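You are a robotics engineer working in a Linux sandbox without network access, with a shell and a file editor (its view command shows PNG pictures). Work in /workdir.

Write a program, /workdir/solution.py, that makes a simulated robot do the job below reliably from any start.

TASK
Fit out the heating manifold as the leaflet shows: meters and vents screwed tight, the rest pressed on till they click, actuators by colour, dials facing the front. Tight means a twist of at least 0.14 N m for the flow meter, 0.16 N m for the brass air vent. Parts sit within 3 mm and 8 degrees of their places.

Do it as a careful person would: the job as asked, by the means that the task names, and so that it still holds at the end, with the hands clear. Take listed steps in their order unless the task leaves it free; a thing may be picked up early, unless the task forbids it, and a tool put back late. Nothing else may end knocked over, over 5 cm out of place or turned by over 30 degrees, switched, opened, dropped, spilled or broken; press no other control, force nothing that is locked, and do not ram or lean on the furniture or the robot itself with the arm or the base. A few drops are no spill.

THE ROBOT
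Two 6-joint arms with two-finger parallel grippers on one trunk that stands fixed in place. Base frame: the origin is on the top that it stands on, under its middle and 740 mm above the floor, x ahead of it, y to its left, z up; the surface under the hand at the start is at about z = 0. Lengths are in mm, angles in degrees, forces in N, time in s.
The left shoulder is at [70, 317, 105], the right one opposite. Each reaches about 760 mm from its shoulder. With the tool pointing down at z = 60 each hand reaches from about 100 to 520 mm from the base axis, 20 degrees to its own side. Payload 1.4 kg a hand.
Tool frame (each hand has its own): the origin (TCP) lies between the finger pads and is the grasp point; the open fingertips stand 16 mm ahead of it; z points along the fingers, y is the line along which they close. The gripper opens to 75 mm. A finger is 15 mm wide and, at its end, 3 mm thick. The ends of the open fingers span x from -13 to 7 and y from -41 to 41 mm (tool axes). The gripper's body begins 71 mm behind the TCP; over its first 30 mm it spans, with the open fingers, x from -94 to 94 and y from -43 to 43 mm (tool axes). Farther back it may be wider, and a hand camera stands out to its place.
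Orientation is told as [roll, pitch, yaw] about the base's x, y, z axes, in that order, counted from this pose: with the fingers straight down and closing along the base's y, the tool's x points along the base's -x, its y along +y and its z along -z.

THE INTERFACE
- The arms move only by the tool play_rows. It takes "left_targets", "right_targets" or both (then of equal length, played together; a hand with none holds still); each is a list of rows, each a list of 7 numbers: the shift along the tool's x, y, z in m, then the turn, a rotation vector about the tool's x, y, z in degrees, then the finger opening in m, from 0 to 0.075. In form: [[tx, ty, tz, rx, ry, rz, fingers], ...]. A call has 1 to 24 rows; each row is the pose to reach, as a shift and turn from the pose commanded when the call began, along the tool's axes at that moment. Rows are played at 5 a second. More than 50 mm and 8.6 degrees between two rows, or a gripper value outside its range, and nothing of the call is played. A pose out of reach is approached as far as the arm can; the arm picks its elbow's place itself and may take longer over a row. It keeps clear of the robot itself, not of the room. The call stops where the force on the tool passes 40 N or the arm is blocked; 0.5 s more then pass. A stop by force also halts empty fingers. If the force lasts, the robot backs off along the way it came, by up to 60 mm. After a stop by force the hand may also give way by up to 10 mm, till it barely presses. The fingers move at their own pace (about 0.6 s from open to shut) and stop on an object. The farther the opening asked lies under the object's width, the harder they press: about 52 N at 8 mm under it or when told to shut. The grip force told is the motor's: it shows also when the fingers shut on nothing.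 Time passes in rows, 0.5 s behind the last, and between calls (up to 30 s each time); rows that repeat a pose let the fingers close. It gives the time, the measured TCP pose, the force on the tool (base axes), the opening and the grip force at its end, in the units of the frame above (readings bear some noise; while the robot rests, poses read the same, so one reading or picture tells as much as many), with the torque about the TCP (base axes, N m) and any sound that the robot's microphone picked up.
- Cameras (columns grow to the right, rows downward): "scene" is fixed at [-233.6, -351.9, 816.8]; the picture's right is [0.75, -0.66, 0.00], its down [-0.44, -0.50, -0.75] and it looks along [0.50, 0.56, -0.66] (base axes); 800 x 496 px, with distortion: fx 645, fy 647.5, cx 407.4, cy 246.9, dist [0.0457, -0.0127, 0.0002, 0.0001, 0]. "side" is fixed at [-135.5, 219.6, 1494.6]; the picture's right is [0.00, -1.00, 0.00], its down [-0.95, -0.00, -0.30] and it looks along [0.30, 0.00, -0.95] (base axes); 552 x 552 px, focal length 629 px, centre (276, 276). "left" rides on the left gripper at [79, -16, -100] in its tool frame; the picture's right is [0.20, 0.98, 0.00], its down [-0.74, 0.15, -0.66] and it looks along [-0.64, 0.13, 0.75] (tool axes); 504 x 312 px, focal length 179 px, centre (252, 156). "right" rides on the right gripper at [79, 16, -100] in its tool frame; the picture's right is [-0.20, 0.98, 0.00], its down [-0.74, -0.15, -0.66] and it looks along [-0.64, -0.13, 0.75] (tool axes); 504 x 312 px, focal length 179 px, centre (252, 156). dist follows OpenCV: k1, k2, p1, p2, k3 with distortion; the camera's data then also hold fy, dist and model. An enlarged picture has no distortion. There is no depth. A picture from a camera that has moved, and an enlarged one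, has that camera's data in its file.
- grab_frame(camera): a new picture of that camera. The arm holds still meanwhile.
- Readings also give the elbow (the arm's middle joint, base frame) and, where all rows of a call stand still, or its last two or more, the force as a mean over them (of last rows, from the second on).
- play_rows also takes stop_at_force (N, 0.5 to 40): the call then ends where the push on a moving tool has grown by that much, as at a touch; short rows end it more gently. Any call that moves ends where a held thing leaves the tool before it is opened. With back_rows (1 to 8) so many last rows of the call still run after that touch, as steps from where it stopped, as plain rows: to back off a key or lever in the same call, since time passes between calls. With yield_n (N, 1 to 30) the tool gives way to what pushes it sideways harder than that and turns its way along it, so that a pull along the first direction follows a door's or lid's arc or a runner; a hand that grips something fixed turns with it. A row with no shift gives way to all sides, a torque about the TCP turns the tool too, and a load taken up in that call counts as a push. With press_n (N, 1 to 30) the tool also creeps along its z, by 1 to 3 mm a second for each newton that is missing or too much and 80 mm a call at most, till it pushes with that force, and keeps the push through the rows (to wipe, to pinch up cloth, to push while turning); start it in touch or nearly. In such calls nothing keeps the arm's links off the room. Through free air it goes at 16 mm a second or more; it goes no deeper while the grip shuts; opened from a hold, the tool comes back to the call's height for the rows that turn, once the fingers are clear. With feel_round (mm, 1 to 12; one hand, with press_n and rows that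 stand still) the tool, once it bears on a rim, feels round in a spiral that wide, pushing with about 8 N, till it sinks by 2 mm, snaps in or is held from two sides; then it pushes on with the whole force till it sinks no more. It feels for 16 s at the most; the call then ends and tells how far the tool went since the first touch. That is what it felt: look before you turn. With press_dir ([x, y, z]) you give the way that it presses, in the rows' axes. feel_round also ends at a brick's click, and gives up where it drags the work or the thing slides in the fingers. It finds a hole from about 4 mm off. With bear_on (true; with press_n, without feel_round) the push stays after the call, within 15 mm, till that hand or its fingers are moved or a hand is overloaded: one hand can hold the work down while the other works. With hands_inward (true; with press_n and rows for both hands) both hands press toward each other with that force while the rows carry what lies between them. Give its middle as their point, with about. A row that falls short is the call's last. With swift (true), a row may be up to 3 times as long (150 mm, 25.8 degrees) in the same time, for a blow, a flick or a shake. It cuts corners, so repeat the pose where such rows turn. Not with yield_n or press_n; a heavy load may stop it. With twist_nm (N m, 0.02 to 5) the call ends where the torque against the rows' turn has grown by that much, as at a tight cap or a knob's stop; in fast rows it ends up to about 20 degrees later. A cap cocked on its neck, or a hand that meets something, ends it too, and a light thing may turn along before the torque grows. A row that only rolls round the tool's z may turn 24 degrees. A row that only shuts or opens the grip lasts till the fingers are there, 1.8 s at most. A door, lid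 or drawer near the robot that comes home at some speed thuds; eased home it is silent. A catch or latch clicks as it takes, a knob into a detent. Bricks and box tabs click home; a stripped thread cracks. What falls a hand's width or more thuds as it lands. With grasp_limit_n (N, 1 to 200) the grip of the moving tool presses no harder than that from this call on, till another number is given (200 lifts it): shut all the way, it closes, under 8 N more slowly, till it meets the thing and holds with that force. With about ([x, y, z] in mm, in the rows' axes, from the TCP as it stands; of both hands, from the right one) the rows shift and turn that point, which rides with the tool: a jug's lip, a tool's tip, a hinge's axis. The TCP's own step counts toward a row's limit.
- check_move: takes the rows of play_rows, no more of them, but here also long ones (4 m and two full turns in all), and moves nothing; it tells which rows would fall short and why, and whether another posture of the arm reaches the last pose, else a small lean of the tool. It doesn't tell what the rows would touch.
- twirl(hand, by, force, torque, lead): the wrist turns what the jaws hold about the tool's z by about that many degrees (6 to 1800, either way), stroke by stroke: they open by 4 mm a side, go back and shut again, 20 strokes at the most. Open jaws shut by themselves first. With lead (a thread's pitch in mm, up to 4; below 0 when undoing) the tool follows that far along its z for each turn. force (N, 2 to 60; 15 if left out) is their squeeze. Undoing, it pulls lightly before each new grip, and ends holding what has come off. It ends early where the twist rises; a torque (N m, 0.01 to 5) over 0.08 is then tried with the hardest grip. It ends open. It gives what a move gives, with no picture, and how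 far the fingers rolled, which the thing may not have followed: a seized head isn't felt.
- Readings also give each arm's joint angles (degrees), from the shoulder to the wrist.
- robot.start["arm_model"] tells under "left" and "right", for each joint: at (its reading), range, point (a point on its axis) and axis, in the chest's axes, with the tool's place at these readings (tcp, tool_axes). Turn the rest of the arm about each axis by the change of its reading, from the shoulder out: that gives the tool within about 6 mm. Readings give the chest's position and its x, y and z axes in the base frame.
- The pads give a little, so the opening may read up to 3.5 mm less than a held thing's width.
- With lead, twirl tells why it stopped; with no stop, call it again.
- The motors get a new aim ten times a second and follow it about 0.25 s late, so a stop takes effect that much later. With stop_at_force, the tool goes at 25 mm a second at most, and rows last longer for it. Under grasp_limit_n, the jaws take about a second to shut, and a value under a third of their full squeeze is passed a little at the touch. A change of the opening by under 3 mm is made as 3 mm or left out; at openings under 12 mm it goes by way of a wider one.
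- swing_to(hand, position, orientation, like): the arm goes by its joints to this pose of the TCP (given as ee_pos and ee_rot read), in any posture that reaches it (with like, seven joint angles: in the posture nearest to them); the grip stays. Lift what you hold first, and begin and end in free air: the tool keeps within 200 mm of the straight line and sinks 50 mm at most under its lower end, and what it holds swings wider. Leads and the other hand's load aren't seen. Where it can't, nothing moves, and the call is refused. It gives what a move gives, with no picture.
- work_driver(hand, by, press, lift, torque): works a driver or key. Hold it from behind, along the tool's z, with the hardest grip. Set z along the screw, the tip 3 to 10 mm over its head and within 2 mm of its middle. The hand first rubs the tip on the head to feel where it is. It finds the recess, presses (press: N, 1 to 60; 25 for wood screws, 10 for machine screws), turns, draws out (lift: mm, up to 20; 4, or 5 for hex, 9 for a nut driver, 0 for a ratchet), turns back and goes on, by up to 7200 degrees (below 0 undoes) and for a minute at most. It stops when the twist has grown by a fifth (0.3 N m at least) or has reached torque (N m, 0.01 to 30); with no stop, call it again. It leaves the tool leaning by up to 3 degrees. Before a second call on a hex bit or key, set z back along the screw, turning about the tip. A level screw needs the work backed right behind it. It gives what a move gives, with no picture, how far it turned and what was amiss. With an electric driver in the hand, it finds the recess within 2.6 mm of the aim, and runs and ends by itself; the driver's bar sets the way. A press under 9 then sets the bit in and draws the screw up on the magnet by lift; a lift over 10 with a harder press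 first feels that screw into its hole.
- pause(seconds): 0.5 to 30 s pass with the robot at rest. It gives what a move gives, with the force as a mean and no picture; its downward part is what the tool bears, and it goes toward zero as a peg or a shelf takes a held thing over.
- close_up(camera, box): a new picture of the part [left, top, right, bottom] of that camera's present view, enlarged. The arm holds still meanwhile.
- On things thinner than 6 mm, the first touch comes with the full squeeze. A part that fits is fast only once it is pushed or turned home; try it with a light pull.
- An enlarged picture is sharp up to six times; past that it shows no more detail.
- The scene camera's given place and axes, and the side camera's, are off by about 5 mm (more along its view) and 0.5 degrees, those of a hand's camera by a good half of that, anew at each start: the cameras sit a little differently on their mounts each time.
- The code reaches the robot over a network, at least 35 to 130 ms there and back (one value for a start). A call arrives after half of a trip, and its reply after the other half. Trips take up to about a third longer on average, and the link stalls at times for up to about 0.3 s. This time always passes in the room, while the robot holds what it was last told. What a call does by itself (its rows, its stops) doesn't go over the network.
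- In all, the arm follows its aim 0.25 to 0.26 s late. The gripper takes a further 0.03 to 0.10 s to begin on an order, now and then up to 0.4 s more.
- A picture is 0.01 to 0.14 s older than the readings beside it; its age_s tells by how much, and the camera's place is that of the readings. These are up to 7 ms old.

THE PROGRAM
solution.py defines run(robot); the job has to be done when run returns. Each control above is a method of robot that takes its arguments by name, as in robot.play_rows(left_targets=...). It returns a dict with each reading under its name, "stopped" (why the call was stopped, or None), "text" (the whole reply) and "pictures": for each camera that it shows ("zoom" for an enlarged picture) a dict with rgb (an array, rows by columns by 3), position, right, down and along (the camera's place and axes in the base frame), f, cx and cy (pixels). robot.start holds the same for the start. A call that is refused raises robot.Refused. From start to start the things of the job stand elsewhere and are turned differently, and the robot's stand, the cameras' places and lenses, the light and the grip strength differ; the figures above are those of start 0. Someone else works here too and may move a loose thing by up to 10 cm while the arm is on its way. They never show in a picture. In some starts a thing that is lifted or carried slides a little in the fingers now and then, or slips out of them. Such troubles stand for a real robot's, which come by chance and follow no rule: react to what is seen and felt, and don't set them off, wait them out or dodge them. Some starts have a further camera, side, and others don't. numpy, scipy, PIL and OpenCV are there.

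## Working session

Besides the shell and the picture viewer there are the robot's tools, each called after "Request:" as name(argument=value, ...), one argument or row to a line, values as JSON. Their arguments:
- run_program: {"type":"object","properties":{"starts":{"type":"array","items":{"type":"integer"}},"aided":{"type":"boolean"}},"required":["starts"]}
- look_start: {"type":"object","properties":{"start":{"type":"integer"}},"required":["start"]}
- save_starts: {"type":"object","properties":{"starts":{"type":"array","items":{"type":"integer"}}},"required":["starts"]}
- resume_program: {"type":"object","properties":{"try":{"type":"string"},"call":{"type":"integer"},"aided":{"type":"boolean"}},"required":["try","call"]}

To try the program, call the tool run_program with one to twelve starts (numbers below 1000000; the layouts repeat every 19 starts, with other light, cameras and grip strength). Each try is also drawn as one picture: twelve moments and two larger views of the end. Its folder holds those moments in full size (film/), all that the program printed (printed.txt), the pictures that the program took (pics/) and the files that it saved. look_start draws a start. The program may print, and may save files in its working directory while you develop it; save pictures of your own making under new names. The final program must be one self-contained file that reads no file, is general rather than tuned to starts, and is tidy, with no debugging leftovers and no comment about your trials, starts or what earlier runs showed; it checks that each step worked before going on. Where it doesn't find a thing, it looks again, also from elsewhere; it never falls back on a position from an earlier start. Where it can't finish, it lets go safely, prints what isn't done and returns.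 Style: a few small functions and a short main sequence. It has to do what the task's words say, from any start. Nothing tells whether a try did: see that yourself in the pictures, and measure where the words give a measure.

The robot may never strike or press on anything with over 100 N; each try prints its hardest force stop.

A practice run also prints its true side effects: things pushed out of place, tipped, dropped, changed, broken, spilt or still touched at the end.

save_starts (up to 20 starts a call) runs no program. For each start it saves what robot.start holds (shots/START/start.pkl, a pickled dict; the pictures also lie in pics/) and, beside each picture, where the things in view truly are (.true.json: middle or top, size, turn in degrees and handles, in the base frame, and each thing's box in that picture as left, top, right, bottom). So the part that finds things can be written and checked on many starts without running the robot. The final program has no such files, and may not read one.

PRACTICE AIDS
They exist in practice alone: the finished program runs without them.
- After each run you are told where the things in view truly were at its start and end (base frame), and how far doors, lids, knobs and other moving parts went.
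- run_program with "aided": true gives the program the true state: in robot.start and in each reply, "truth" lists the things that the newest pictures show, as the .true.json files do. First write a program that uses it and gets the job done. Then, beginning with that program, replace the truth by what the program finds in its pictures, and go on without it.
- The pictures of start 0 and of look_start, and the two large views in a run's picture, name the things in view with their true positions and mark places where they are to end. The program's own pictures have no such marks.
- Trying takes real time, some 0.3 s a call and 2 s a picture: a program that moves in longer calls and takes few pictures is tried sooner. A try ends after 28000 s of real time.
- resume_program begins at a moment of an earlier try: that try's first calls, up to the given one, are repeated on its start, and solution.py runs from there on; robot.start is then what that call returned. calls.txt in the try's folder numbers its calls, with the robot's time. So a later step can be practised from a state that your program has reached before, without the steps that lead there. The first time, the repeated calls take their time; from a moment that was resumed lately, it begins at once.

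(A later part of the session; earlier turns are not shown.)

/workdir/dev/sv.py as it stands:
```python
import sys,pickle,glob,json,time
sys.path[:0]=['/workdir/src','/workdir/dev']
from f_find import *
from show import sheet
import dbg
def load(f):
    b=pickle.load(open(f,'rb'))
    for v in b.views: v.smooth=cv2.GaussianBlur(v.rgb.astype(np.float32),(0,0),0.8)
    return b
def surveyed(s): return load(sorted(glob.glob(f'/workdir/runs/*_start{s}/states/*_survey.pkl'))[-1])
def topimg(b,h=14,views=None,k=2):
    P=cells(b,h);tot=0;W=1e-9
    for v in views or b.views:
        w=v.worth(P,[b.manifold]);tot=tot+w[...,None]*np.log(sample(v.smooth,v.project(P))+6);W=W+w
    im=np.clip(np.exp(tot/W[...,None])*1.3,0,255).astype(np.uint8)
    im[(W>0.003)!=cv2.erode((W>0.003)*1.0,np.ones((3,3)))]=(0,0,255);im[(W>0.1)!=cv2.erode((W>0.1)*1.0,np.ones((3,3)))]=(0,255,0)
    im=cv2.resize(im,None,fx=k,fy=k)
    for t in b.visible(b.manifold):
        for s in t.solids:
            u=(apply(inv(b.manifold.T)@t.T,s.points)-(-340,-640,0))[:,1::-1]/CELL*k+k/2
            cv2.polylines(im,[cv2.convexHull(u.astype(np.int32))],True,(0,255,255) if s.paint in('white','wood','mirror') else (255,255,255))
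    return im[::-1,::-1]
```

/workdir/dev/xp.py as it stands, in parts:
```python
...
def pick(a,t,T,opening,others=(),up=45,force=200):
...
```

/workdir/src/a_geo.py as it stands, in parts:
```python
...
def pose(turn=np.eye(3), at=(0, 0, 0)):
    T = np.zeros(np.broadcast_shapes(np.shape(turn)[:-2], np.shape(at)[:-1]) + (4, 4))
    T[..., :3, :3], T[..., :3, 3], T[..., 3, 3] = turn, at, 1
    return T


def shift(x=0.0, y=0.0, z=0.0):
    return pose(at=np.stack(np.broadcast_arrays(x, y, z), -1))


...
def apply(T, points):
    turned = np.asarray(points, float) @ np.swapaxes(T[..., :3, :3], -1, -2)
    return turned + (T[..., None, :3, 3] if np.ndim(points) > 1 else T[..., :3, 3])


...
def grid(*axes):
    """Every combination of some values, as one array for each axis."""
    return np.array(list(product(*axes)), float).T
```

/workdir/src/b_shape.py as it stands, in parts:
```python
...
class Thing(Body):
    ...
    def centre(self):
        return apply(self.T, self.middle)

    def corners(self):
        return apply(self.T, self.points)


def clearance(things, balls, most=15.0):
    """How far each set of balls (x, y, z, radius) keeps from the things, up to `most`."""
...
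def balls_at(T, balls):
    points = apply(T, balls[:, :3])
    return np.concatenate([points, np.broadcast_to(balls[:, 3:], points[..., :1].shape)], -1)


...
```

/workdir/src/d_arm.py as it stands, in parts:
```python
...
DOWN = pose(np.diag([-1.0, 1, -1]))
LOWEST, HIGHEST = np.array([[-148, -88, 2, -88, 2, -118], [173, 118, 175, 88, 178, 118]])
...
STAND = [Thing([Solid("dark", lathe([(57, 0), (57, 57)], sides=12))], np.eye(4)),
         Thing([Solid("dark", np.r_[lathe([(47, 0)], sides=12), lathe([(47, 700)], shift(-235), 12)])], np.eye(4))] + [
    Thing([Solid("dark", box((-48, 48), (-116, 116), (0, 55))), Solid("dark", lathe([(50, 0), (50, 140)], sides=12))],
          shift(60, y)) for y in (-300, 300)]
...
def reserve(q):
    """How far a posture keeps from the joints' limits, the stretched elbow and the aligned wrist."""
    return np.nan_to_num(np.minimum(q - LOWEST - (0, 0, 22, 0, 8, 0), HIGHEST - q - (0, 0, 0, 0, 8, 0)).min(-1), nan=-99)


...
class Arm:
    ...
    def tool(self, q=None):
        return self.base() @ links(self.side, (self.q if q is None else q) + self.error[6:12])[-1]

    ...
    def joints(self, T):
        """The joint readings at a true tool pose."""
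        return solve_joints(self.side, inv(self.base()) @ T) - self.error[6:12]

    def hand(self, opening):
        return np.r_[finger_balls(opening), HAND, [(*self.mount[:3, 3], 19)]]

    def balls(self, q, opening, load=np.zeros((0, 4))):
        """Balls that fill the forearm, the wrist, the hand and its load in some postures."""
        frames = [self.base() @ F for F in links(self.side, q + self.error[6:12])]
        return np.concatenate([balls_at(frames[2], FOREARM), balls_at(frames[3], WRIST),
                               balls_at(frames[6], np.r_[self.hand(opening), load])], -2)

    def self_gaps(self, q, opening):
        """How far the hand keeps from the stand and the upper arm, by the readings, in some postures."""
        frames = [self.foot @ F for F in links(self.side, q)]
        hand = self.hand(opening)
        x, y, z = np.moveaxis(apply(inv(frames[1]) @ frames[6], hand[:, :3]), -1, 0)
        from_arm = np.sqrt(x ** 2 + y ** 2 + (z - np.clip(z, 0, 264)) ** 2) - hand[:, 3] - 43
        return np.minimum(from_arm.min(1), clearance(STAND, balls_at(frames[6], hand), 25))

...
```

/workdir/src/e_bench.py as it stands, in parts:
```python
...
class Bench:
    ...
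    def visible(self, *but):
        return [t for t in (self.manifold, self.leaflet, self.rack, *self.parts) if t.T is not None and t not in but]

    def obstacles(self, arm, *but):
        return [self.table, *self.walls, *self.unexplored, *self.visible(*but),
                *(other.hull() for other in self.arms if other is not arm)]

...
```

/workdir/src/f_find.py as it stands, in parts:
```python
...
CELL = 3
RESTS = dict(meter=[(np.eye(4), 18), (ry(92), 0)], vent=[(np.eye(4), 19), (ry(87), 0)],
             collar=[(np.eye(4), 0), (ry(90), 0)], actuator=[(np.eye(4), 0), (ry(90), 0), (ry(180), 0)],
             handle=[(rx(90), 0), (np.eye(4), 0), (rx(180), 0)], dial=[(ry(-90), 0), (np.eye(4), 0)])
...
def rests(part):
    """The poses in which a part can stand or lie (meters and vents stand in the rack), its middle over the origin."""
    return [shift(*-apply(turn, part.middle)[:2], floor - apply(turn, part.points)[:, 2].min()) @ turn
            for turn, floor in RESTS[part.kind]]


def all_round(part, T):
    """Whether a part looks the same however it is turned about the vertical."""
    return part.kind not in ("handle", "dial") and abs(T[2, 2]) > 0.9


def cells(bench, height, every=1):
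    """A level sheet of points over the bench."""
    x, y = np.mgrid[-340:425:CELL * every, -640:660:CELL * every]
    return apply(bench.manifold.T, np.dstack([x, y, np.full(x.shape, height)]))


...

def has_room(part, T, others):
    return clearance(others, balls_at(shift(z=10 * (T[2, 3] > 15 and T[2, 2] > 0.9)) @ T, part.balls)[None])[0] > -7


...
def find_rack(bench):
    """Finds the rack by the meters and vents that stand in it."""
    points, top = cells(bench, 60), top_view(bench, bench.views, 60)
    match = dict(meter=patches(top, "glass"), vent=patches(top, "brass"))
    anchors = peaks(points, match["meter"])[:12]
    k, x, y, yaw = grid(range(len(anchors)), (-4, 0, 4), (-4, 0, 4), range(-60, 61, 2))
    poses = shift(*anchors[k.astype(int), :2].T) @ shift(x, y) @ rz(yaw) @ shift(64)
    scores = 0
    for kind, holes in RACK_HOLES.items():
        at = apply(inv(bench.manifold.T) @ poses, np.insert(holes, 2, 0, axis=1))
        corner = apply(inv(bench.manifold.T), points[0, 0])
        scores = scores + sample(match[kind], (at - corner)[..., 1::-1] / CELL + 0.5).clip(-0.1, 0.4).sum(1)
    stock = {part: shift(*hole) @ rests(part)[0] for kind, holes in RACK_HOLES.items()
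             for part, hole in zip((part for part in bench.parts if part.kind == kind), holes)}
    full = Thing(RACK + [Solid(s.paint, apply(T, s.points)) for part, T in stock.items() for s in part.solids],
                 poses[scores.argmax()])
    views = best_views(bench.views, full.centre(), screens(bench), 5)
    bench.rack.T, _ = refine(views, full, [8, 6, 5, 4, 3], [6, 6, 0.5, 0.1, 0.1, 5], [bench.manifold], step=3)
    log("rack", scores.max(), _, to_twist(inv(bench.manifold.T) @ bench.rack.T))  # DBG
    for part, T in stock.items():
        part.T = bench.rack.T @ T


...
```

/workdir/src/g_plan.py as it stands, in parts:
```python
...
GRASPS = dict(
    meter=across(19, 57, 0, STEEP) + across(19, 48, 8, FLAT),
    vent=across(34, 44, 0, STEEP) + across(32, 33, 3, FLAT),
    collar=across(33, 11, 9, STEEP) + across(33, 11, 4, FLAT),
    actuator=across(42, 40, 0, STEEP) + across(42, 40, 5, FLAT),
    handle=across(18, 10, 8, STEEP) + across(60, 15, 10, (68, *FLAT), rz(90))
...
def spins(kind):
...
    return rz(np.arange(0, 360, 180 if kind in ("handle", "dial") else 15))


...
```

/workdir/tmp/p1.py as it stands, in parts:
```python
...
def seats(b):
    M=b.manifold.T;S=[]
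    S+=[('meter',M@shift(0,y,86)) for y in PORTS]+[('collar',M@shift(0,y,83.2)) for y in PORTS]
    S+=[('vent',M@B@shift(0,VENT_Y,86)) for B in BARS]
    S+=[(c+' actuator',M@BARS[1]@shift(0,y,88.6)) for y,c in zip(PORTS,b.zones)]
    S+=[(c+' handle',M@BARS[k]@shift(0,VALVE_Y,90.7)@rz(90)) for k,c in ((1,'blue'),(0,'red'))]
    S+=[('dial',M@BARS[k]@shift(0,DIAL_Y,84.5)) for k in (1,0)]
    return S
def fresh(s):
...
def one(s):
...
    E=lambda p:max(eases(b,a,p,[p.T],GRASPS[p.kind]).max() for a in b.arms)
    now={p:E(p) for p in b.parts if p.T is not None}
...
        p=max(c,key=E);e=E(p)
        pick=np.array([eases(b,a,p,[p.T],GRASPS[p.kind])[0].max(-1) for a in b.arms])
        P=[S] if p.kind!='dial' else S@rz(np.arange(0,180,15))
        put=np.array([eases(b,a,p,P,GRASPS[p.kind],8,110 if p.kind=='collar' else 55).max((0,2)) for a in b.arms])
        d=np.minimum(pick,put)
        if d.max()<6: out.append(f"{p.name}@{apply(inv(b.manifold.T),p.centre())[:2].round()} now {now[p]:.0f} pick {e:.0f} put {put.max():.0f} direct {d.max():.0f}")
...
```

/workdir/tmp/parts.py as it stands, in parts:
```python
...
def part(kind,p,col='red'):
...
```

```bash
cd /workdir && cat > tmp/p2.py <<'E'
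import sys;sys.path[:0]=['dev','tmp']
from p1 import *
def why(b,p,G=None,n=2):
    G=G or GRASPS[p.kind];R=[]
    for a in b.arms:
        T=(p.T@spins(p.kind)@np.array([t for t,_ in G])[:,None]);W=np.broadcast_to(np.array([w for _,w in G])[:,None],T.shape[:2])
        q0=a.joints(T);r0=reserve(q0)
        for g,s in zip(*np.nonzero((r0>-22)&(T[...,2,2]<-0.2))):
            ways=np.array([T[g,s],T[g,s]@shift(z=-22),T[g,s]@shift(z=-45),shift(z=22)@T[g,s],shift(z=45)@T[g,s]]);q=a.joints(ways);r=reserve(q)
            if r.min()==-99: continue
            B=a.balls(q,min(W[g,s]+14,75))
            if clearance([b.table],B[:1])[0]<0: continue
            c=clearance(b.obstacles(a,p),B);sg=a.self_gaps(q,W[g,s]+14)
            R.append((min(r.min(),c.min(),sg.min()),a,g,s,r,c,sg,q[0],B,T[g,s]))
    for e,a,g,s,r,c,sg,q,B,T in sorted(R,key=lambda x:-x[0])[:n]:
        k=c.argmin();O=b.obstacles(a,p);o=O[np.argmin([clearance([t],B[k:k+1])[0] for t in O])];ib=clearance([o],B[k][:,None]).argmin()
        nm=getattr(o,'name',None) or next((n for n in('table','manifold','rack','leaflet') if getattr(b,n) is o),'wall/arm')
        print(f'   {a.name[0]} g{g} s{s} tilt {np.degrees(np.arccos(-T[2,2])):.0f} reach',r.round(),'gap',c.round(),nm,'ball',ib,apply(inv(T),B[0,ib,:3]).round(),'self',sg.min().round(),'q',q.round())
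if __name__=='__main__':
  for s,name,at in [(0,'handle',(338,306)),(1,'handle',(251,71)),(3,'handle',(263,46)),(4,'handle',(201,83)),(5,'handle',(213,317)),(6,'handle',(-55,8)),(1,'actuator',(35,183)),(1,'actuator',(160,224)),(1,'actuator',(101,468)),(6,'actuator',(37,212)),(2,'actuator',(54,234)),(15,'actuator',(26,250)),
    (13,'collar',(128,203)),(14,'collar',(46,214)),(14,'collar',(-36,41)),(17,'collar',(-144,30)),(12,'collar',(-151,16)),(4,'collar',(-164,388)),(3,'dial',(-4,-189)),(3,'dial',(-129,-70)),(7,'dial',(165,-99)),(10,'dial',(156,-59)),(16,'dial',(-5,-210)),(18,'dial',(-70,-425))]:
    b=fresh(s);p=min((p for p in b.parts if p.kind==name and p.T is not None),key=lambda p:norm(apply(inv(b.manifold.T),p.centre())[:2]-at))
    print(s,p.name,at,p.centre().round(),'zdir',p.T[:3,2].round(1));why(b,p,n=1)
E
OMP_NUM_THREADS=1 python tmp/p2.py
```

```text
0 blue handle (338, 306) [617. 555.   9.] zdir [ 0.6  0.8 -0. ]
1 red handle (251, 71) [526. 416.   9.] zdir [-1.  -0.2  0. ]
   l g13 s0 tilt 20 reach [37. 34. 31. 32. 27.] gap [ 6.  7. -1. 14. 14.] manifold ball 145 [ 79. -17. -99.] self 25.0 q [-11.  44.  68.  51.  92.  -2.]
3 blue handle (263, 46) [ 554. -122.    9.] zdir [ 0.3 -1.   0. ]
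   r g25 s1 tilt 15 reach [21. 19. 15. 13. -2.] gap [ 6. 15. 15. 15. 15.] table ball 12 [ 5. 16. 14.] self 25.0 q [22. 56. 45. 62. 92.  2.]
4 red handle (201, 83) [505.  50.   9.] zdir [-0.4 -0.9 -0. ]
   l g14 s0 tilt 0 reach [12.  7.  0.  7.  0.] gap [ 8. 15. 15. 15. 15.] table ball 7 [  6. -39.  14.] self 25.0 q [23. 54. 51. 76. 88. 89.]
5 blue handle (213, 317) [490. 553.   9.] zdir [ 0.9  0.5 -0. ]
   l g18 s1 tilt 15 reach [11.  5. -5.  5. -3.] gap [ 7. 15. 15. 15. 15.] table ball 16 [-3. 16. 14.] self 25.0 q [-21.  59.  44.  77. 105. -80.]
6 red handle (-55, 8) [ 233. -254.    8.] zdir [ 0.2 -1.   0. ]
   r g15 s0 tilt 20 reach [35. 29. 23. 29. 23.] gap [-22. -19. -11. -19. -13.] manifold ball 93 [ -6. -51. -44.] self 25.0 q [ 47.  -6. 140.  53. 108. -59.]
1 green actuator (35, 183) [309. 527.  26.] zdir [0. 0. 1.]
   l g11 s9 tilt 50 reach [19. 13.  7. 15. 10.] gap [-11. -11. -11. -12.  -8.] manifold ball 65 [-19.  35. -13.] self 25.0 q [-63.  37.  99.  69.  47.  59.]
1 purple actuator (160, 224) [434. 569.  22.] zdir [ 0.6  0.8 -0. ]
   l g9 s1 tilt 25 reach [25. 21. 17. 20. 14.] gap [-0. -1. -1. -0.  2.] manifold ball 145 [ 79. -17. -99.] self 25.0 q [-27.  49.  59.  63. 114.  17.]
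1 yellow actuator (101, 468) [374. 813.  21.] zdir [ 1.  -0.1 -0. ]
   l g10 s1 tilt 42 reach [21. 24. 27. 15.  5.] gap [ 7. 15. 15. 15. 15.] table ball 7 [  5. -29.  14.] self 25.0 q [-59.  59.  45.  47.  64. -63.]
6 green actuator (37, 212) [324. -50.  26.] zdir [ 0. -0.  1.]
   l g2 s13 tilt 15 reach [ 6.  2. -5.  2. -3.] gap [-9. -3. -2. -1.  4.] manifold ball 143 [  36.    0. -100.] self 25.0 q [  53.   43.   63.   81.   75. -112.]
2 green actuator (54, 234) [347. 474.  26.] zdir [ 0. -0.  1.]
   l g1 s6 tilt 15 reach [21. 16. 11. 16. 11.] gap [-2.  0.  4. -3. -4.] manifold ball 47 [  2. -34.  -6.] self 25.0 q [-45.  28.  92.  67.  78.  48.]
15 green actuator (26, 250) [308.  77.  21.] zdir [ 1.   0.2 -0. ]
   l g9 s22 tilt 36 reach [38. 38. 39. 41. 45.] gap [-2.  0.  6.  3.  3.] orange actuator ball 106 [-79.  41. -44.] self 25.0 q [ 28.  -2. 137.  11.  79.  46.]
13 collar (128, 203) [409. 433.  11.] zdir [0. 0. 1.]
   l g1 s21 tilt 15 reach [21. 17. 11. 17. 12.] gap [-6. -1.  2. -4. -6.] manifold ball 93 [ -6. -37. -44.] self 25.0 q [-11.  38.  82.  67. 103. -53.]
14 collar (46, 214) [335.  35.  11.] zdir [ 0. -0.  1.]
   l g3 s5 tilt 30 reach [16. 18. 20. 16. 16.] gap [ -0.  -1.   2.  -5. -14.] manifold ball 79 [ -4. -35. -33.] self 25.0 q [ 23.  20. 116.  38.  59. 102.]
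14 collar (-36, 41) [ 255. -139.   10.] zdir [-0.  0.  1.]
   l g0 s12 tilt 0 reach [11. 11. 11. 11. 11.] gap [8. 8. 9. 8. 9.] table ball 11 [ -3. -25.  14.] self 25.0 q [  71.   42.   70.   66.   89. -107.]
17 collar (-144, 30) [138. 269.  10.] zdir [ 0. -0.  1.]
   l g1 s2 tilt 15 reach [26. 22. 16. 21. 15.] gap [ 1.  1.  5.  5. 15.] manifold ball 121 [-84. -36. -76.] self -2.0 q [ -3. -20. 149.  61.  83.  22.]
12 collar (-151, 16) [ 136. -255.   11.] zdir [ 0. -0.  1.]
   r g1 s23 tilt 15 reach [26. 20. 15. 20. 13.] gap [ 7.  5.  6.  9. 15.] manifold ball 124 [-84.  36. -76.] self 8.0 q [ 11. -14. 146.  62.  84.  23.]
4 collar (-164, 388) [141. 356.  11.] zdir [-0.  0.  1.]
   l g1 s23 tilt 15 reach [26. 20. 15. 20. 14.] gap [ 8. 15. 15. 15. 15.] table ball 16 [-4. 25. 14.] self 1.0 q [-20. -15. 146.  62.  98. -32.]
3 dial (-4, -189) [ 289. -358.    8.] zdir [-0.8 -0.5 -0. ]
   r g34 s1 tilt 20 reach [10.  8.  6. 10. 10.] gap [-5.  1. 12. -3.  7.] manifold ball 83 [-42. -38. -33.] self 25.0 q [ -21.   -7.  134.   56.   72. -108.]
3 dial (-129, -70) [ 163. -239.    6.] zdir [-0.9 -0.5 -0. ]
   r g47 s1 tilt 15 reach [28. 23. 17. 22. 16.] gap [ 2. -0.  3.  4. 13.] manifold ball 121 [-84. -36. -76.] self 3.0 q [ 23. -11. 143.  60.  86.  16.]
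7 dial (165, -99) [ 446. -363.    8.] zdir [-1.  0. -0.]
   r g52 s1 tilt 15 reach [ 9.  3. -3.  4. -1.] gap [-3. 12. 15.  8.  8.] manifold ball 11 [ -3. -28.  14.] self 25.0 q [-17.  48.  65.  79.  83.  33.]
10 dial (156, -59) [441. 166.   7.] zdir [-0.6  0.8 -0. ]
   l g27 s1 tilt 15 reach [27. 23. 18. 23. 18.] gap [-5. -7. -6. -8. -9.] manifold ball 100 [ -6.  40. -44.] self 25.0 q [ 4. 33. 90. 61. 76. 81.]
16 dial (-5, -210) [ 276. -477.    7.] zdir [-0.6  0.8 -0. ]
   r g29 s1 tilt 20 reach [ 0. -1. -2.  0.  0.] gap [-4.  4.  8.  3. 11.] vent ball 145 [  79.   17. -101.] self 25.0 q [ -42.    7.  120.   61.   72. -118.]
18 dial (-70, -425) [ 230. -380.    8.] zdir [ 0.9 -0.3 -0. ]
   r g27 s1 tilt 15 reach [26. 21. 16. 21. 16.] gap [-1.  5. 15. -1. 15.] rack ball 12 [ 5. 29. 14.] self 25.0 q [-39.  11. 122.  62.  86.  31.]
```

```bash
cd /workdir && cat > tmp/p3.py <<'E'
import sys;sys.path[:0]=['dev','tmp']
from p2 import *
b=fresh(0);S=seats(b)
for (n,T),p in zip(S[:4],b.parts[:4]): p.T=T
for (n,T),p in zip(S[4:8],b.parts[4:8]):
    p.T=T;print('collar');why(b,p,GRASPS['collar'][:1],4)
print(norm(b.arms[0].error[6:12]),b.arms[0].error)
E
OMP_NUM_THREADS=1 python tmp/p3.py
```

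```text
collar
   l g0 s5 tilt 0 reach [12.  7.  2.  7.  2.] gap [ 7. 11. 12. 11. 12.] manifold ball 7 [  5. -25.  14.] self 25.0 q [-11.  -1. 111.  76.  92.  63.]
   l g0 s6 tilt 0 reach [12.  7.  2.  7.  2.] gap [ 7. 11. 12. 11. 12.] meter ball 134 [ -7. -12. -76.] self 25.0 q [-12.  -4. 113.  76.  92.  77.]
   l g0 s18 tilt 0 reach [12.  7.  2.  7.  2.] gap [ 7. 11. 12. 11. 12.] meter ball 134 [ -7. -12. -76.] self 25.0 q [  9.  -4. 114.  76.  92. -83.]
   l g0 s7 tilt 0 reach [12.  7.  2.  7.  2.] gap [ 7. 11. 12. 11. 12.] manifold ball 12 [ 6. 25. 14.] self 25.0 q [-12.  -6. 116.  76.  92.  92.]
collar
   l g0 s18 tilt 0 reach [12.  7.  2.  7.  2.] gap [ 7. 11. 12. 11. 12.] meter ball 134 [ -7. -12. -76.] self 25.0 q [ 20.  -2. 112.  76.  91. -72.]
   l g0 s6 tilt 0 reach [12.  7.  2.  7.  2.] gap [ 7. 11. 12. 11. 12.] meter ball 126 [-58. -12. -76.] self 25.0 q [ -0.  -5. 114.  76.  92.  88.]
   l g0 s7 tilt 0 reach [12.  7.  2.  7.  2.] gap [ 1.  2. 11.  2. 11.] meter ball 84 [-51. -35. -33.] self 25.0 q [  0.  -7. 117.  76.  92. 103.]
   l g0 s5 tilt 0 reach [12.  7.  2.  7.  2.] gap [ 1.  2. 11.  2. 11.] meter ball 91 [-52.  34. -33.] self 25.0 q [  0.  -2. 112.  76.  92.  74.]
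collar
   l g0 s18 tilt 0 reach [12.  7.  2.  7.  2.] gap [ 7. 11. 12. 11. 12.] meter ball 134 [ -7. -12. -76.] self 25.0 q [ 29.   2. 107.  76.  91. -63.]
   l g0 s6 tilt 0 reach [12.  7.  2.  7.  2.] gap [ 7. 11. 12. 11. 12.] meter ball 126 [-58. -12. -76.] self 25.0 q [ 11.  -4. 114.  76.  92. 100.]
   l g0 s17 tilt 0 reach [12.  7.  2.  7.  2.] gap [ 1.  2. 11.  2. 11.] meter ball 91 [-52.  35. -33.] self 25.0 q [ 30.   0. 109.  76.  91. -77.]
   l g0 s19 tilt 0 reach [12.  7.  2.  7.  2.] gap [ 1.  2. 11.  2. 11.] meter ball 84 [-52. -34. -33.] self 25.0 q [ 28.   4. 105.  76.  91. -49.]
collar
   l g0 s6 tilt 0 reach [8. 7. 2. 7. 2.] gap [ 7. 11. 12. 11. 12.] meter ball 126 [-58. -12. -76.] self 25.0 q [ 22.  -1. 111.  76.  91. 110.]
   l g0 s15 tilt 0 reach [12.  7.  2.  7.  2.] gap [ 4. 11. 12. 11. 12.] manifold ball 7 [  6. -25.  14.] self 25.0 q [ 39.   1. 108.  76.  91. -98.]
   l g0 s14 tilt 0 reach [5. 5. 2. 5. 2.] gap [ 4. 10. 12. 10. 12.] manifold ball 7 [  6. -25.  14.] self 25.0 q [  38.   -1.  111.   76.   91. -113.]
   l g0 s16 tilt 0 reach [12.  7.  2.  7.  2.] gap [ 4. 11. 12. 11. 12.] manifold ball 7 [  5. -25.  14.] self 25.0 q [ 39.   4. 106.  76.  91. -83.]
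5.668604735326488 [-23.5  11.8  -0.1   0.3  -0.5   0.   -1.1   0.    0.3  -5.1  -2.    1.1  -4.    0.4  -0.3  -0.1  -0.1   0. ]
```

```bash
cd /workdir && python - <<'E'
f='src/d_arm.py';s=open(f).read()
s=s.replace('''    def hand(self, opening):''','''    def reaching(self, T, pivot=(0, 0, 0)):
        """Like joints, but the tool leans outward a little about a point of it where the wrist would pass its limit."""
        q, lean = self.joints(T), 0
        axes = pose(at=apply(T, pivot)) @ rz(self.side * np.nan_to_num(q[..., 0]))
        upright = inv(axes) @ T
        for _ in range(3):
            lean = np.clip(lean + 0.8 * (np.nan_to_num(q[..., 3]) - HIGHEST[3] + 4), 0, 10)
            q = self.joints(axes @ ry(-lean) @ upright)
        return q

    def hand(self, opening):''')
open(f,'w').write(s)
f='src/f_find.py';s=open(f).read()
a=s.index('RESTS = dict');b=s.index('MARKS =')
s=s[:a]+'''RESTS = dict(meter=[ry(92), shift(z=18)], vent=[ry(87), shift(z=19)], collar=[shift(), ry(90)],
             actuator=[shift(), ry(90), ry(180)], handle=[rx(90), shift(), rx(180)], dial=[ry(-90), shift()])
'''+s[b:]
s=s.replace('''    return [shift(*-apply(turn, part.middle)[:2], floor - apply(turn, part.points)[:, 2].min()) @ turn
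            for turn, floor in RESTS[part.kind]]''','''    return [shift(*-apply(T, part.middle)[:2], T[2, 3] - apply(T, part.points)[:, 2].min()) @ T for T in RESTS[part.kind]]''')
s=s.replace("shift(*hole) @ rests(part)[0] for kind","shift(*hole) @ rests(part)[1] for kind")
s=s.replace('''def has_room(part, T, others):
    return clearance(others, balls_at(shift(z=10 * (T[2, 3] > 15 and T[2, 2] > 0.9)) @ T, part.balls)[None])[0] > -7
''','''def racked(T):
    return 12 < T[2, 3] < 30 and T[2, 2] > 0.9


def has_room(part, T, others):
    return clearance(others, balls_at(shift(z=10 * racked(T)) @ T, part.balls)[None])[0] > -7
''')
open(f,'w').write(s)
E
cat > src/g_plan.py <<'E'
from f_find import *
# ---------------------------------------------------------------- planning

EASY, BACK = 6, 40
THREADED = ("meter", "vent")
# How far above its seat a part meets each edge that it has to pass.
EDGES = dict(meter=[7.5], vent=[7.5], collar=[73, 37.5], actuator=[12.4], handle=[10], dial=[24.3])


class Grasp:
    """A way to hold a part: the tool's pose in the part's frame, the width there, and how much it is avoided."""

    def __init__(self, tool, width, cost=0):
        self.tool, self.width, self.cost = tool, width, cost
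        self.steep = tool[2, 2] < -0.93


def across(width, height, ahead, pitches, turn=np.eye(4), cost=0):
    """Grasps of the point at a height on a part's axis, which lies so far ahead of the TCP."""
    return [Grasp(shift(z=height) @ turn @ ry(-pitch) @ DOWN @ shift(z=-ahead), width, cost) for pitch in pitches]


STEEP, FLAT = (0, 8, -15, 15, -30, 30, 45), (60, 75, 90, 110, 130, -50, -70, -90, -110, -130)
GRASPS = dict(
    meter=across(19, 57, 0, STEEP) + across(19, 48, 8, FLAT),
    vent=across(34, 44, 0, STEEP) + across(32, 33, 3, FLAT),
    collar=across(33, 11, 9, STEEP) + across(33, 11, 4, FLAT) + across(33, 17, 11, STEEP, cost=3),
    actuator=across(42, 40, 0, STEEP) + across(42, 40, 5, FLAT) + across(42, 42, 10, STEEP, cost=3),
    handle=across(18, 10, 8, STEEP) + across(60, 15, 10, (68, *FLAT), rz(90))
    + across(16, 8, 10, STEEP, rx(90)) + across(16, 8, 10, STEEP, rx(90) @ rz(180)),
    dial=across(14, 55, 0, STEEP, rz(90))
    + [grasp for angle in (0, -25, 25, -50, 50, 130, 155, 180, 205, 230)
       for grasp in across(40, 51, 11.5, FLAT[:5], rx(angle), cost=abs(angle) > 0)])


def spins(part):
    """The turns about its axis that leave a part the same."""
    return rz(np.arange(0, 360, 180 if part.kind in ("handle", "dial") else 15))


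def lift_of(part, T):
    """How far a part has to rise straight up to get clear; 0 on the table, which it leaves along the tool."""
    return EDGES[part.kind][0] + 25 if T[2, 3] > 75 else 25 * racked(T)


def way_eases(bench, arm, part, T, openings, ways):
    """The least gap (mm) or joint reserve (degrees) at tool poses and on the ways (poses, openings) from them."""
    reach, things = reserve(arm.joints(T)), bench.obstacles(arm, part)
    ease = np.where(T[..., 2, 2] < 0.1, np.minimum(reach + 1, 12), -99)
    for way, openings in [(T, openings), *ways]:
        for opening in np.unique(openings):
            k = (ease > -3) & (openings == opening)
            q = arm.reaching(way[k])
            room, q = reserve(q) + 6, np.nan_to_num(q)
            ease[k] = np.min([ease[k], room, clearance(things, arm.balls(q, opening), 12), arm.self_gaps(q, opening)], 0)
    return np.where(ease > -3, np.minimum(ease, 8 + ease / 10) + np.minimum(reach, 30) / 30, -99)


def eases(bench, arm, part, poses, grasps):
    """How freely an arm takes or leaves a part, by pose, grasp and spin."""
    T = np.asarray(poses)[:, None, None] @ spins(part) @ np.array([grasp.tool for grasp in grasps])[:, None]
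    widths, costs = np.array([(grasp.width, grasp.cost) for grasp in grasps]).T[..., None]
    lift = lift_of(part, poses[0])
    openings = opening_for(widths, poses[0])
    ways = [(T @ shift(z=-k * max(BACK, lift - 15)), openings) for k in (0.5, 1)]
    ways += [(shift(z=k * lift) @ T, widths) for k in (0.4, 0.7, 1) if lift]
    return way_eases(bench, arm, part, T, openings, ways) - costs - T[..., 2, 2]


def opening_for(width, T):
    return np.minimum(width + (10 if T[2, 3] > 75 else 14), 75)


def pick_ease(bench, part, T):
    return max(eases(bench, arm, part, [T], GRASPS[part.kind]).max() for arm in bench.arms)


def free_poses(bench, part):
    """Poses at free places of the table in which a part can be left for a while."""
    points = cells(bench, 15, 8).reshape(-1, 3)
    room = clearance([*bench.visible(part), *bench.walls, *STAND], np.insert(points, 3, 0, axis=1)[:, None], 110)
    room = np.where((room > 45) & (points[:, 0] > 110), room, -1e3)
    left, right = (norm(points - arm.foot[:3, 3], axis=1) for arm in bench.arms)
    poses = []
    for off in (abs(left - 400), abs(right - 400), abs(left - 290), abs(right - 290), *[np.maximum(left, right)] * 2):
        place = points[(room - 0.4 * off).argmax()]
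        room = np.where(norm(points - place, axis=1) < 100, -1e3, room)
        poses += [shift(*place[:2]) @ rz(yaw) @ rest for rest in rests(part)[:1 + (part.kind == "actuator")]
                  for yaw in ([0] if all_round(part, rest) else range(0, 360, 30))]
    return np.array(poses)


def route(bench, part, seat, grasps, takes, direct=True):
    """The first move on a part's easiest way to its seat: ease, arm, grasp and the part's next pose.

    `takes` tells how easily each arm gets each grasp now. Where no grasp serves at both ends, the part
    is left on the table and taken anew, twice at the most.
    """
    every = grasps + [grasp for grasp in GRASPS[part.kind] if grasp not in grasps]
    goals = seat @ rz(np.arange(0, 180, 15)) if part.kind == "dial" else seat[None]
    puts = np.array([eases(bench, arm, part, goals, every) for arm in bench.arms])
    if part.kind in THREADED:
        puts = np.min([np.roll(puts, k, -1) for k in range(4)], 0)
    puts -= 1.5 * np.array([not grasp.steep for grasp in every])[:, None]
    onward = puts - 99 * (not direct)
    if np.minimum(takes, onward.max((1, 3))[:, :len(grasps)]).max() < EASY:
        spots = free_poses(bench, part)
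        stays = np.array([eases(bench, arm, part, spots, every) for arm in bench.arms])
        worth = puts.max((1, 3))
        for _ in range(2):
            spot_worth = np.minimum(stays.max(3), worth[:, None]).max((0, 2)) - 2
            relays = np.minimum(stays, spot_worth[:, None, None]) + stays / 100
            worth = np.maximum(worth, relays.max((1, 3)))
        goals, onward = np.r_[goals, spots], np.concatenate([onward, relays], 1)
    onward, takes = onward[:, :, :len(grasps)], takes[:, None, :, None]
    total = np.minimum(takes, onward) + (takes + onward) / 20
    arm, goal, grasp, spin = np.unravel_index(total.argmax(), total.shape)
    return total.max(), bench.arms[arm], grasps[grasp], goals[goal] @ spins(part)[spin]


def plan_pick(bench, part, seat, direct=True):
    """The ease of a part's way to its seat, and the arm, the grasp and the tool's pose for its first pick."""
    grasps = GRASPS[part.kind]
    takes = np.array([eases(bench, arm, part, [part.T], grasps)[0] for arm in bench.arms])
    ease, arm, grasp, _ = route(bench, part, seat, grasps, takes.max(2), direct)
    spin = takes[bench.arms.index(arm), grasps.index(grasp)].argmax()
    return ease, arm, grasp, part.T @ spins(part)[spin] @ grasp.tool


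def plan_drag(bench, part):
    """How shut fingers set on a hemmed-in part draw it into the open: ease, arm, the tool's pose and the shift."""
    top = apply(part.T, (0, 0, 51)) if part.kind == "dial" else part.centre()
    top[2] = part.corners()[:, 2].max()
    azimuth, lean, roll = grid(range(0, 360, 20), (0, 12, 24, 36, 48), range(0, 360, 20))
    T = shift(*top) @ rz(azimuth) @ ry(-lean) @ rz(roll - azimuth) @ DOWN @ shift(z=-16)
    starts = {arm: way_eases(bench, arm, part, T, 0, [(T @ shift(z=-BACK), 0)]) - lean / 30 for arm in bench.arms}
    things, best = [*bench.visible(part), *bench.walls, *STAND], (-99, None, None, None)
    for direction, length in product(range(0, 360, 20), (35, 65, 105)):
        path = shift(*np.outer(apply(rz(direction), (length, 0, 0)), np.linspace(0, 1, 8)))
        gaps = clearance(things, balls_at(path @ part.T, part.balls), 8)
        if gaps.min() > min(gaps[0], 3) - 2 and gaps[-1] >= 8:
            after = pick_ease(bench, part, path[-1] @ part.T) - 1
            for arm, start in starts.items() if after > best[0] else ():
                k = np.argsort(-start)[:60]
                ease = np.minimum(start[k], way_eases(bench, arm, part, path[-1] @ T[k], 0, [(S @ T[k], 0) for S in path[2:-1:2]]))
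                worth = min(ease.max(), after) + after / 10 + gaps.mean() / 4 - length / 70 - 2
                best = max(best, (worth, arm, T[k[ease.argmax()]], path[-1]), key=lambda b: b[0])
    return best
E
cat > tmp/p4.py <<'E'
import sys;sys.path[:0]=['dev','tmp']
from p1 import *
def one(s):
    b=fresh(s);t0=time.time();out=[f'{p.name} missing' for p in b.parts if p.T is None]
    now={p:pick_ease(b,p,p.T) for p in b.parts if p.T is not None}
    for name,S in seats(b):
        c=[p for p in now if p.name==name and not p.fitted]
        if not c: continue
        p=max(c,key=lambda p:pick_ease(b,p,p.T));e=pick_ease(b,p,p.T);m=f"{p.name}@{apply(inv(b.manifold.T),p.centre())[:2].round()} now {now[p]:.0f} pick {e:.0f}";show=e<6;t1=time.time()
        if e<4:
            d=plan_drag(b,p);m+=f' | drag {d[0]:.0f}'
            if d[0]>max(e,0): m+=f' {d[3][:2,3].round()} tilt {np.degrees(np.arccos(-d[2][2,2])):.0f}';p.T=d[3]@p.T
        for k in range(4):
            e,arm,g,T=plan_pick(b,p,S)
            if e<-3: m+=' FAIL';show=True;break
            e2,_,_,P=route(b,p,S,[g],np.where([a is arm for a in b.arms],20,-99)[:,None])
            m+=f" | {arm.name[0]} g{GRASPS[p.kind].index(g)} {e:.0f}/{e2:.0f}";p.T=P;show|=e<6 or k>1
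            if P[2,3]>75: break
        if show: out.append(m+f' t{time.time()-t1:.0f}')
        p.T=S;p.fitted=True
    return s,round(time.time()-t0),b.manifold.T[:2,3].round(),out
if __name__=='__main__':
    for s,t,m,out in Pool(2).imap(one,[int(a) for a in sys.argv[1:]] or range(19)):
        print(s,t,m)
        for o in out: print('    ',o)
E
OMP_NUM_THREADS=1 timeout 570 python tmp/p4.py > tmp/p4.txt; cat tmp/p4.txt
```

```text
0 15 [282. 247.]
     blue handle@[338. 306.] now -98 pick -98 | drag 7 [-65.   0.] tilt 36 | l g12 7/8 | l g7 9/10 t4
1 23 [275. 344.]
     green actuator@[ 35. 183.] now -98 pick -98 | drag -0 FAIL t2
     purple actuator@[160. 224.] now 2 pick 2 | drag 10 [35.  0.] tilt 24 | l g10 6/6 | r g7 8/8 | l g5 10/10 t6
     red handle@[251.  71.] now 2 pick 2 | drag 8 [-27.  22.] tilt 12 | l g18 8/8 | l g8 10/10 t4
2 18 [294. 240.]
     green actuator@[ 54. 234.] now 4 pick 4 | l g4 5/10 t1
     orange actuator@[  2. 346.] now 11 pick 11 | l g9 8/8 | l g7 9/10 | l g3 11/12 t4
3 16 [ 292. -169.]
     dial@[-129.  -70.] now -0 pick -0 | drag 7 [35.  0.] tilt 24 | r g34 8/8 | l g8 10/10 t3
     dial@[  -4. -189.] now -98 pick -1 | drag 7 [-61.  22.] tilt 12 | r g24 7/8 | r g8 9/10 t3
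4 21 [304. -33.]
     collar@[395. 341.] now 5 pick 5 | l g6 5/7 | r g3 8/9 t1
     collar@[-164.  388.] now 3 pick 3 | drag 10 [18. 30.] tilt 24 | l g0 6/7 | r g0 8/9 t3
     purple actuator@[180. 307.] now 10 pick 10 | l g10 6/7 | l g7 8/9 | r g5 10/11 t3
     dial@[-249.   -1.] now -98 pick -98 | drag 10 [65.  0.] tilt 12 | l g3 12/12 t2
5 15 [279. 235.]
     purple actuator@[308. 212.] now 11 pick 11 | l g11 7/8 | l g7 9/10 | l g3 11/12 t4
6 18 [ 288. -262.]
     green actuator@[ 37. 212.] now -3 pick -3 | drag 5 [61. 22.] tilt 48 | l g7 10/11 t2
     blue handle@[140. 165.] now 5 pick 5 | r g20 6/8 | l g8 10/10 t1
     red handle@[-55.   8.] now -98 pick -98 | drag 8 [-80.  67.] tilt 12 | r g25 8/8 | l g8 10/10 t3
     dial@[-283.  613.] now -98 pick -98 | drag 0 [-65.   0.] tilt 36 | l g46 9/9 t1
7 14 [ 280. -265.]
     collar@[-146.  -41.] now 1 pick 1 | drag 9 [ 11. -64.] tilt 24 | r g0 8/9 t2
     dial@[165. -99.] now -0 pick -3 | drag 7 [27. 22.] tilt 12 | r g54 8/8 | l g8 10/10 t3
8 14 [285. 230.]
     purple actuator@[180. 319.] now 11 pick 11 | l g10 7/8 | l g7 9/10 | l g3 11/12 t4
9 12 [ 281. -265.]
     collar@[292. 415.] now 9 pick 9 | l g4 6/6 | r g1 8/8 t1
10 19 [284. 225.]
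     purple actuator@[191. 305.] now 11 pick 11 | l g13 7/8 | l g7 9/10 | l g3 11/12 t4
     dial@[156. -59.] now -98 pick -0 | drag 8 [35.  0.] tilt 12 | l g50 8/8 t2
11 16 [ 265. -157.]
     purple actuator@[278. 257.] now 11 pick 11 | l g13 7/8 | l g7 9/10 | r g3 11/12 t4
12 19 [ 287. -271.]
     collar@[-151.   16.] now 6 pick -98 | drag 10 [27. 22.] tilt 12 | r g0 8/9 t2
     purple actuator@[153. 179.] now 8 pick 8 | r g10 7/7 | r g7 9/9 | r g3 11/11 t4
13 20 [279. 230.]
     collar@[128. 203.] now -1 pick -1 | drag 5 [ 6. 34.] tilt 12 | l g2 8/8 t3
     purple actuator@[228. 286.] now 11 pick 11 | l g11 7/8 | l g7 9/10 | l g3 11/12 t4
     dial@[-122. -128.] now 6 pick 5 | l g36 6/7 | l g8 9/10 t1
14 19 [ 291. -179.]
     collar@[ 46. 214.] now 1 pick 1 | drag 7 [11. 64.] tilt 36 | l g2 6/7 | r g0 8/9 t4
     collar@[-36.  41.] now 9 pick -0 | drag 9 [-35.   0.] tilt 24 | r g0 8/9 t2
     dial@[-81. -36.] now 5 pick 5 | r g50 6/9 t1
15 14 [ 284. -173.]
     green actuator@[ 26. 250.] now -1 pick -1 | drag 10 [-11.  64.] tilt 12 | l g10 8/9 | l g7 10/11 t3
16 18 [ 281. -267.]
     green actuator@[ 78. 259.] now 2 pick 2 | drag 10 [50. 42.] tilt 12 | l g13 8/9 | l g7 10/11 t5
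     dial@[  -5. -210.] now -98 pick -98 | drag 5 [ 99. -36.] tilt 12 | r g39 8/8 | l g8 10/10 t2
17 17 [282. 239.]
     collar@[-144.   30.] now -0 pick -98 | drag 9 [  6. -34.] tilt 24 | l g0 8/9 t2
18 13 [299.  45.]
     dial@[ -70. -425.] now 0 pick 0 | drag 8 [-33. -56.] tilt 24 | r g9 9/9 t1
```

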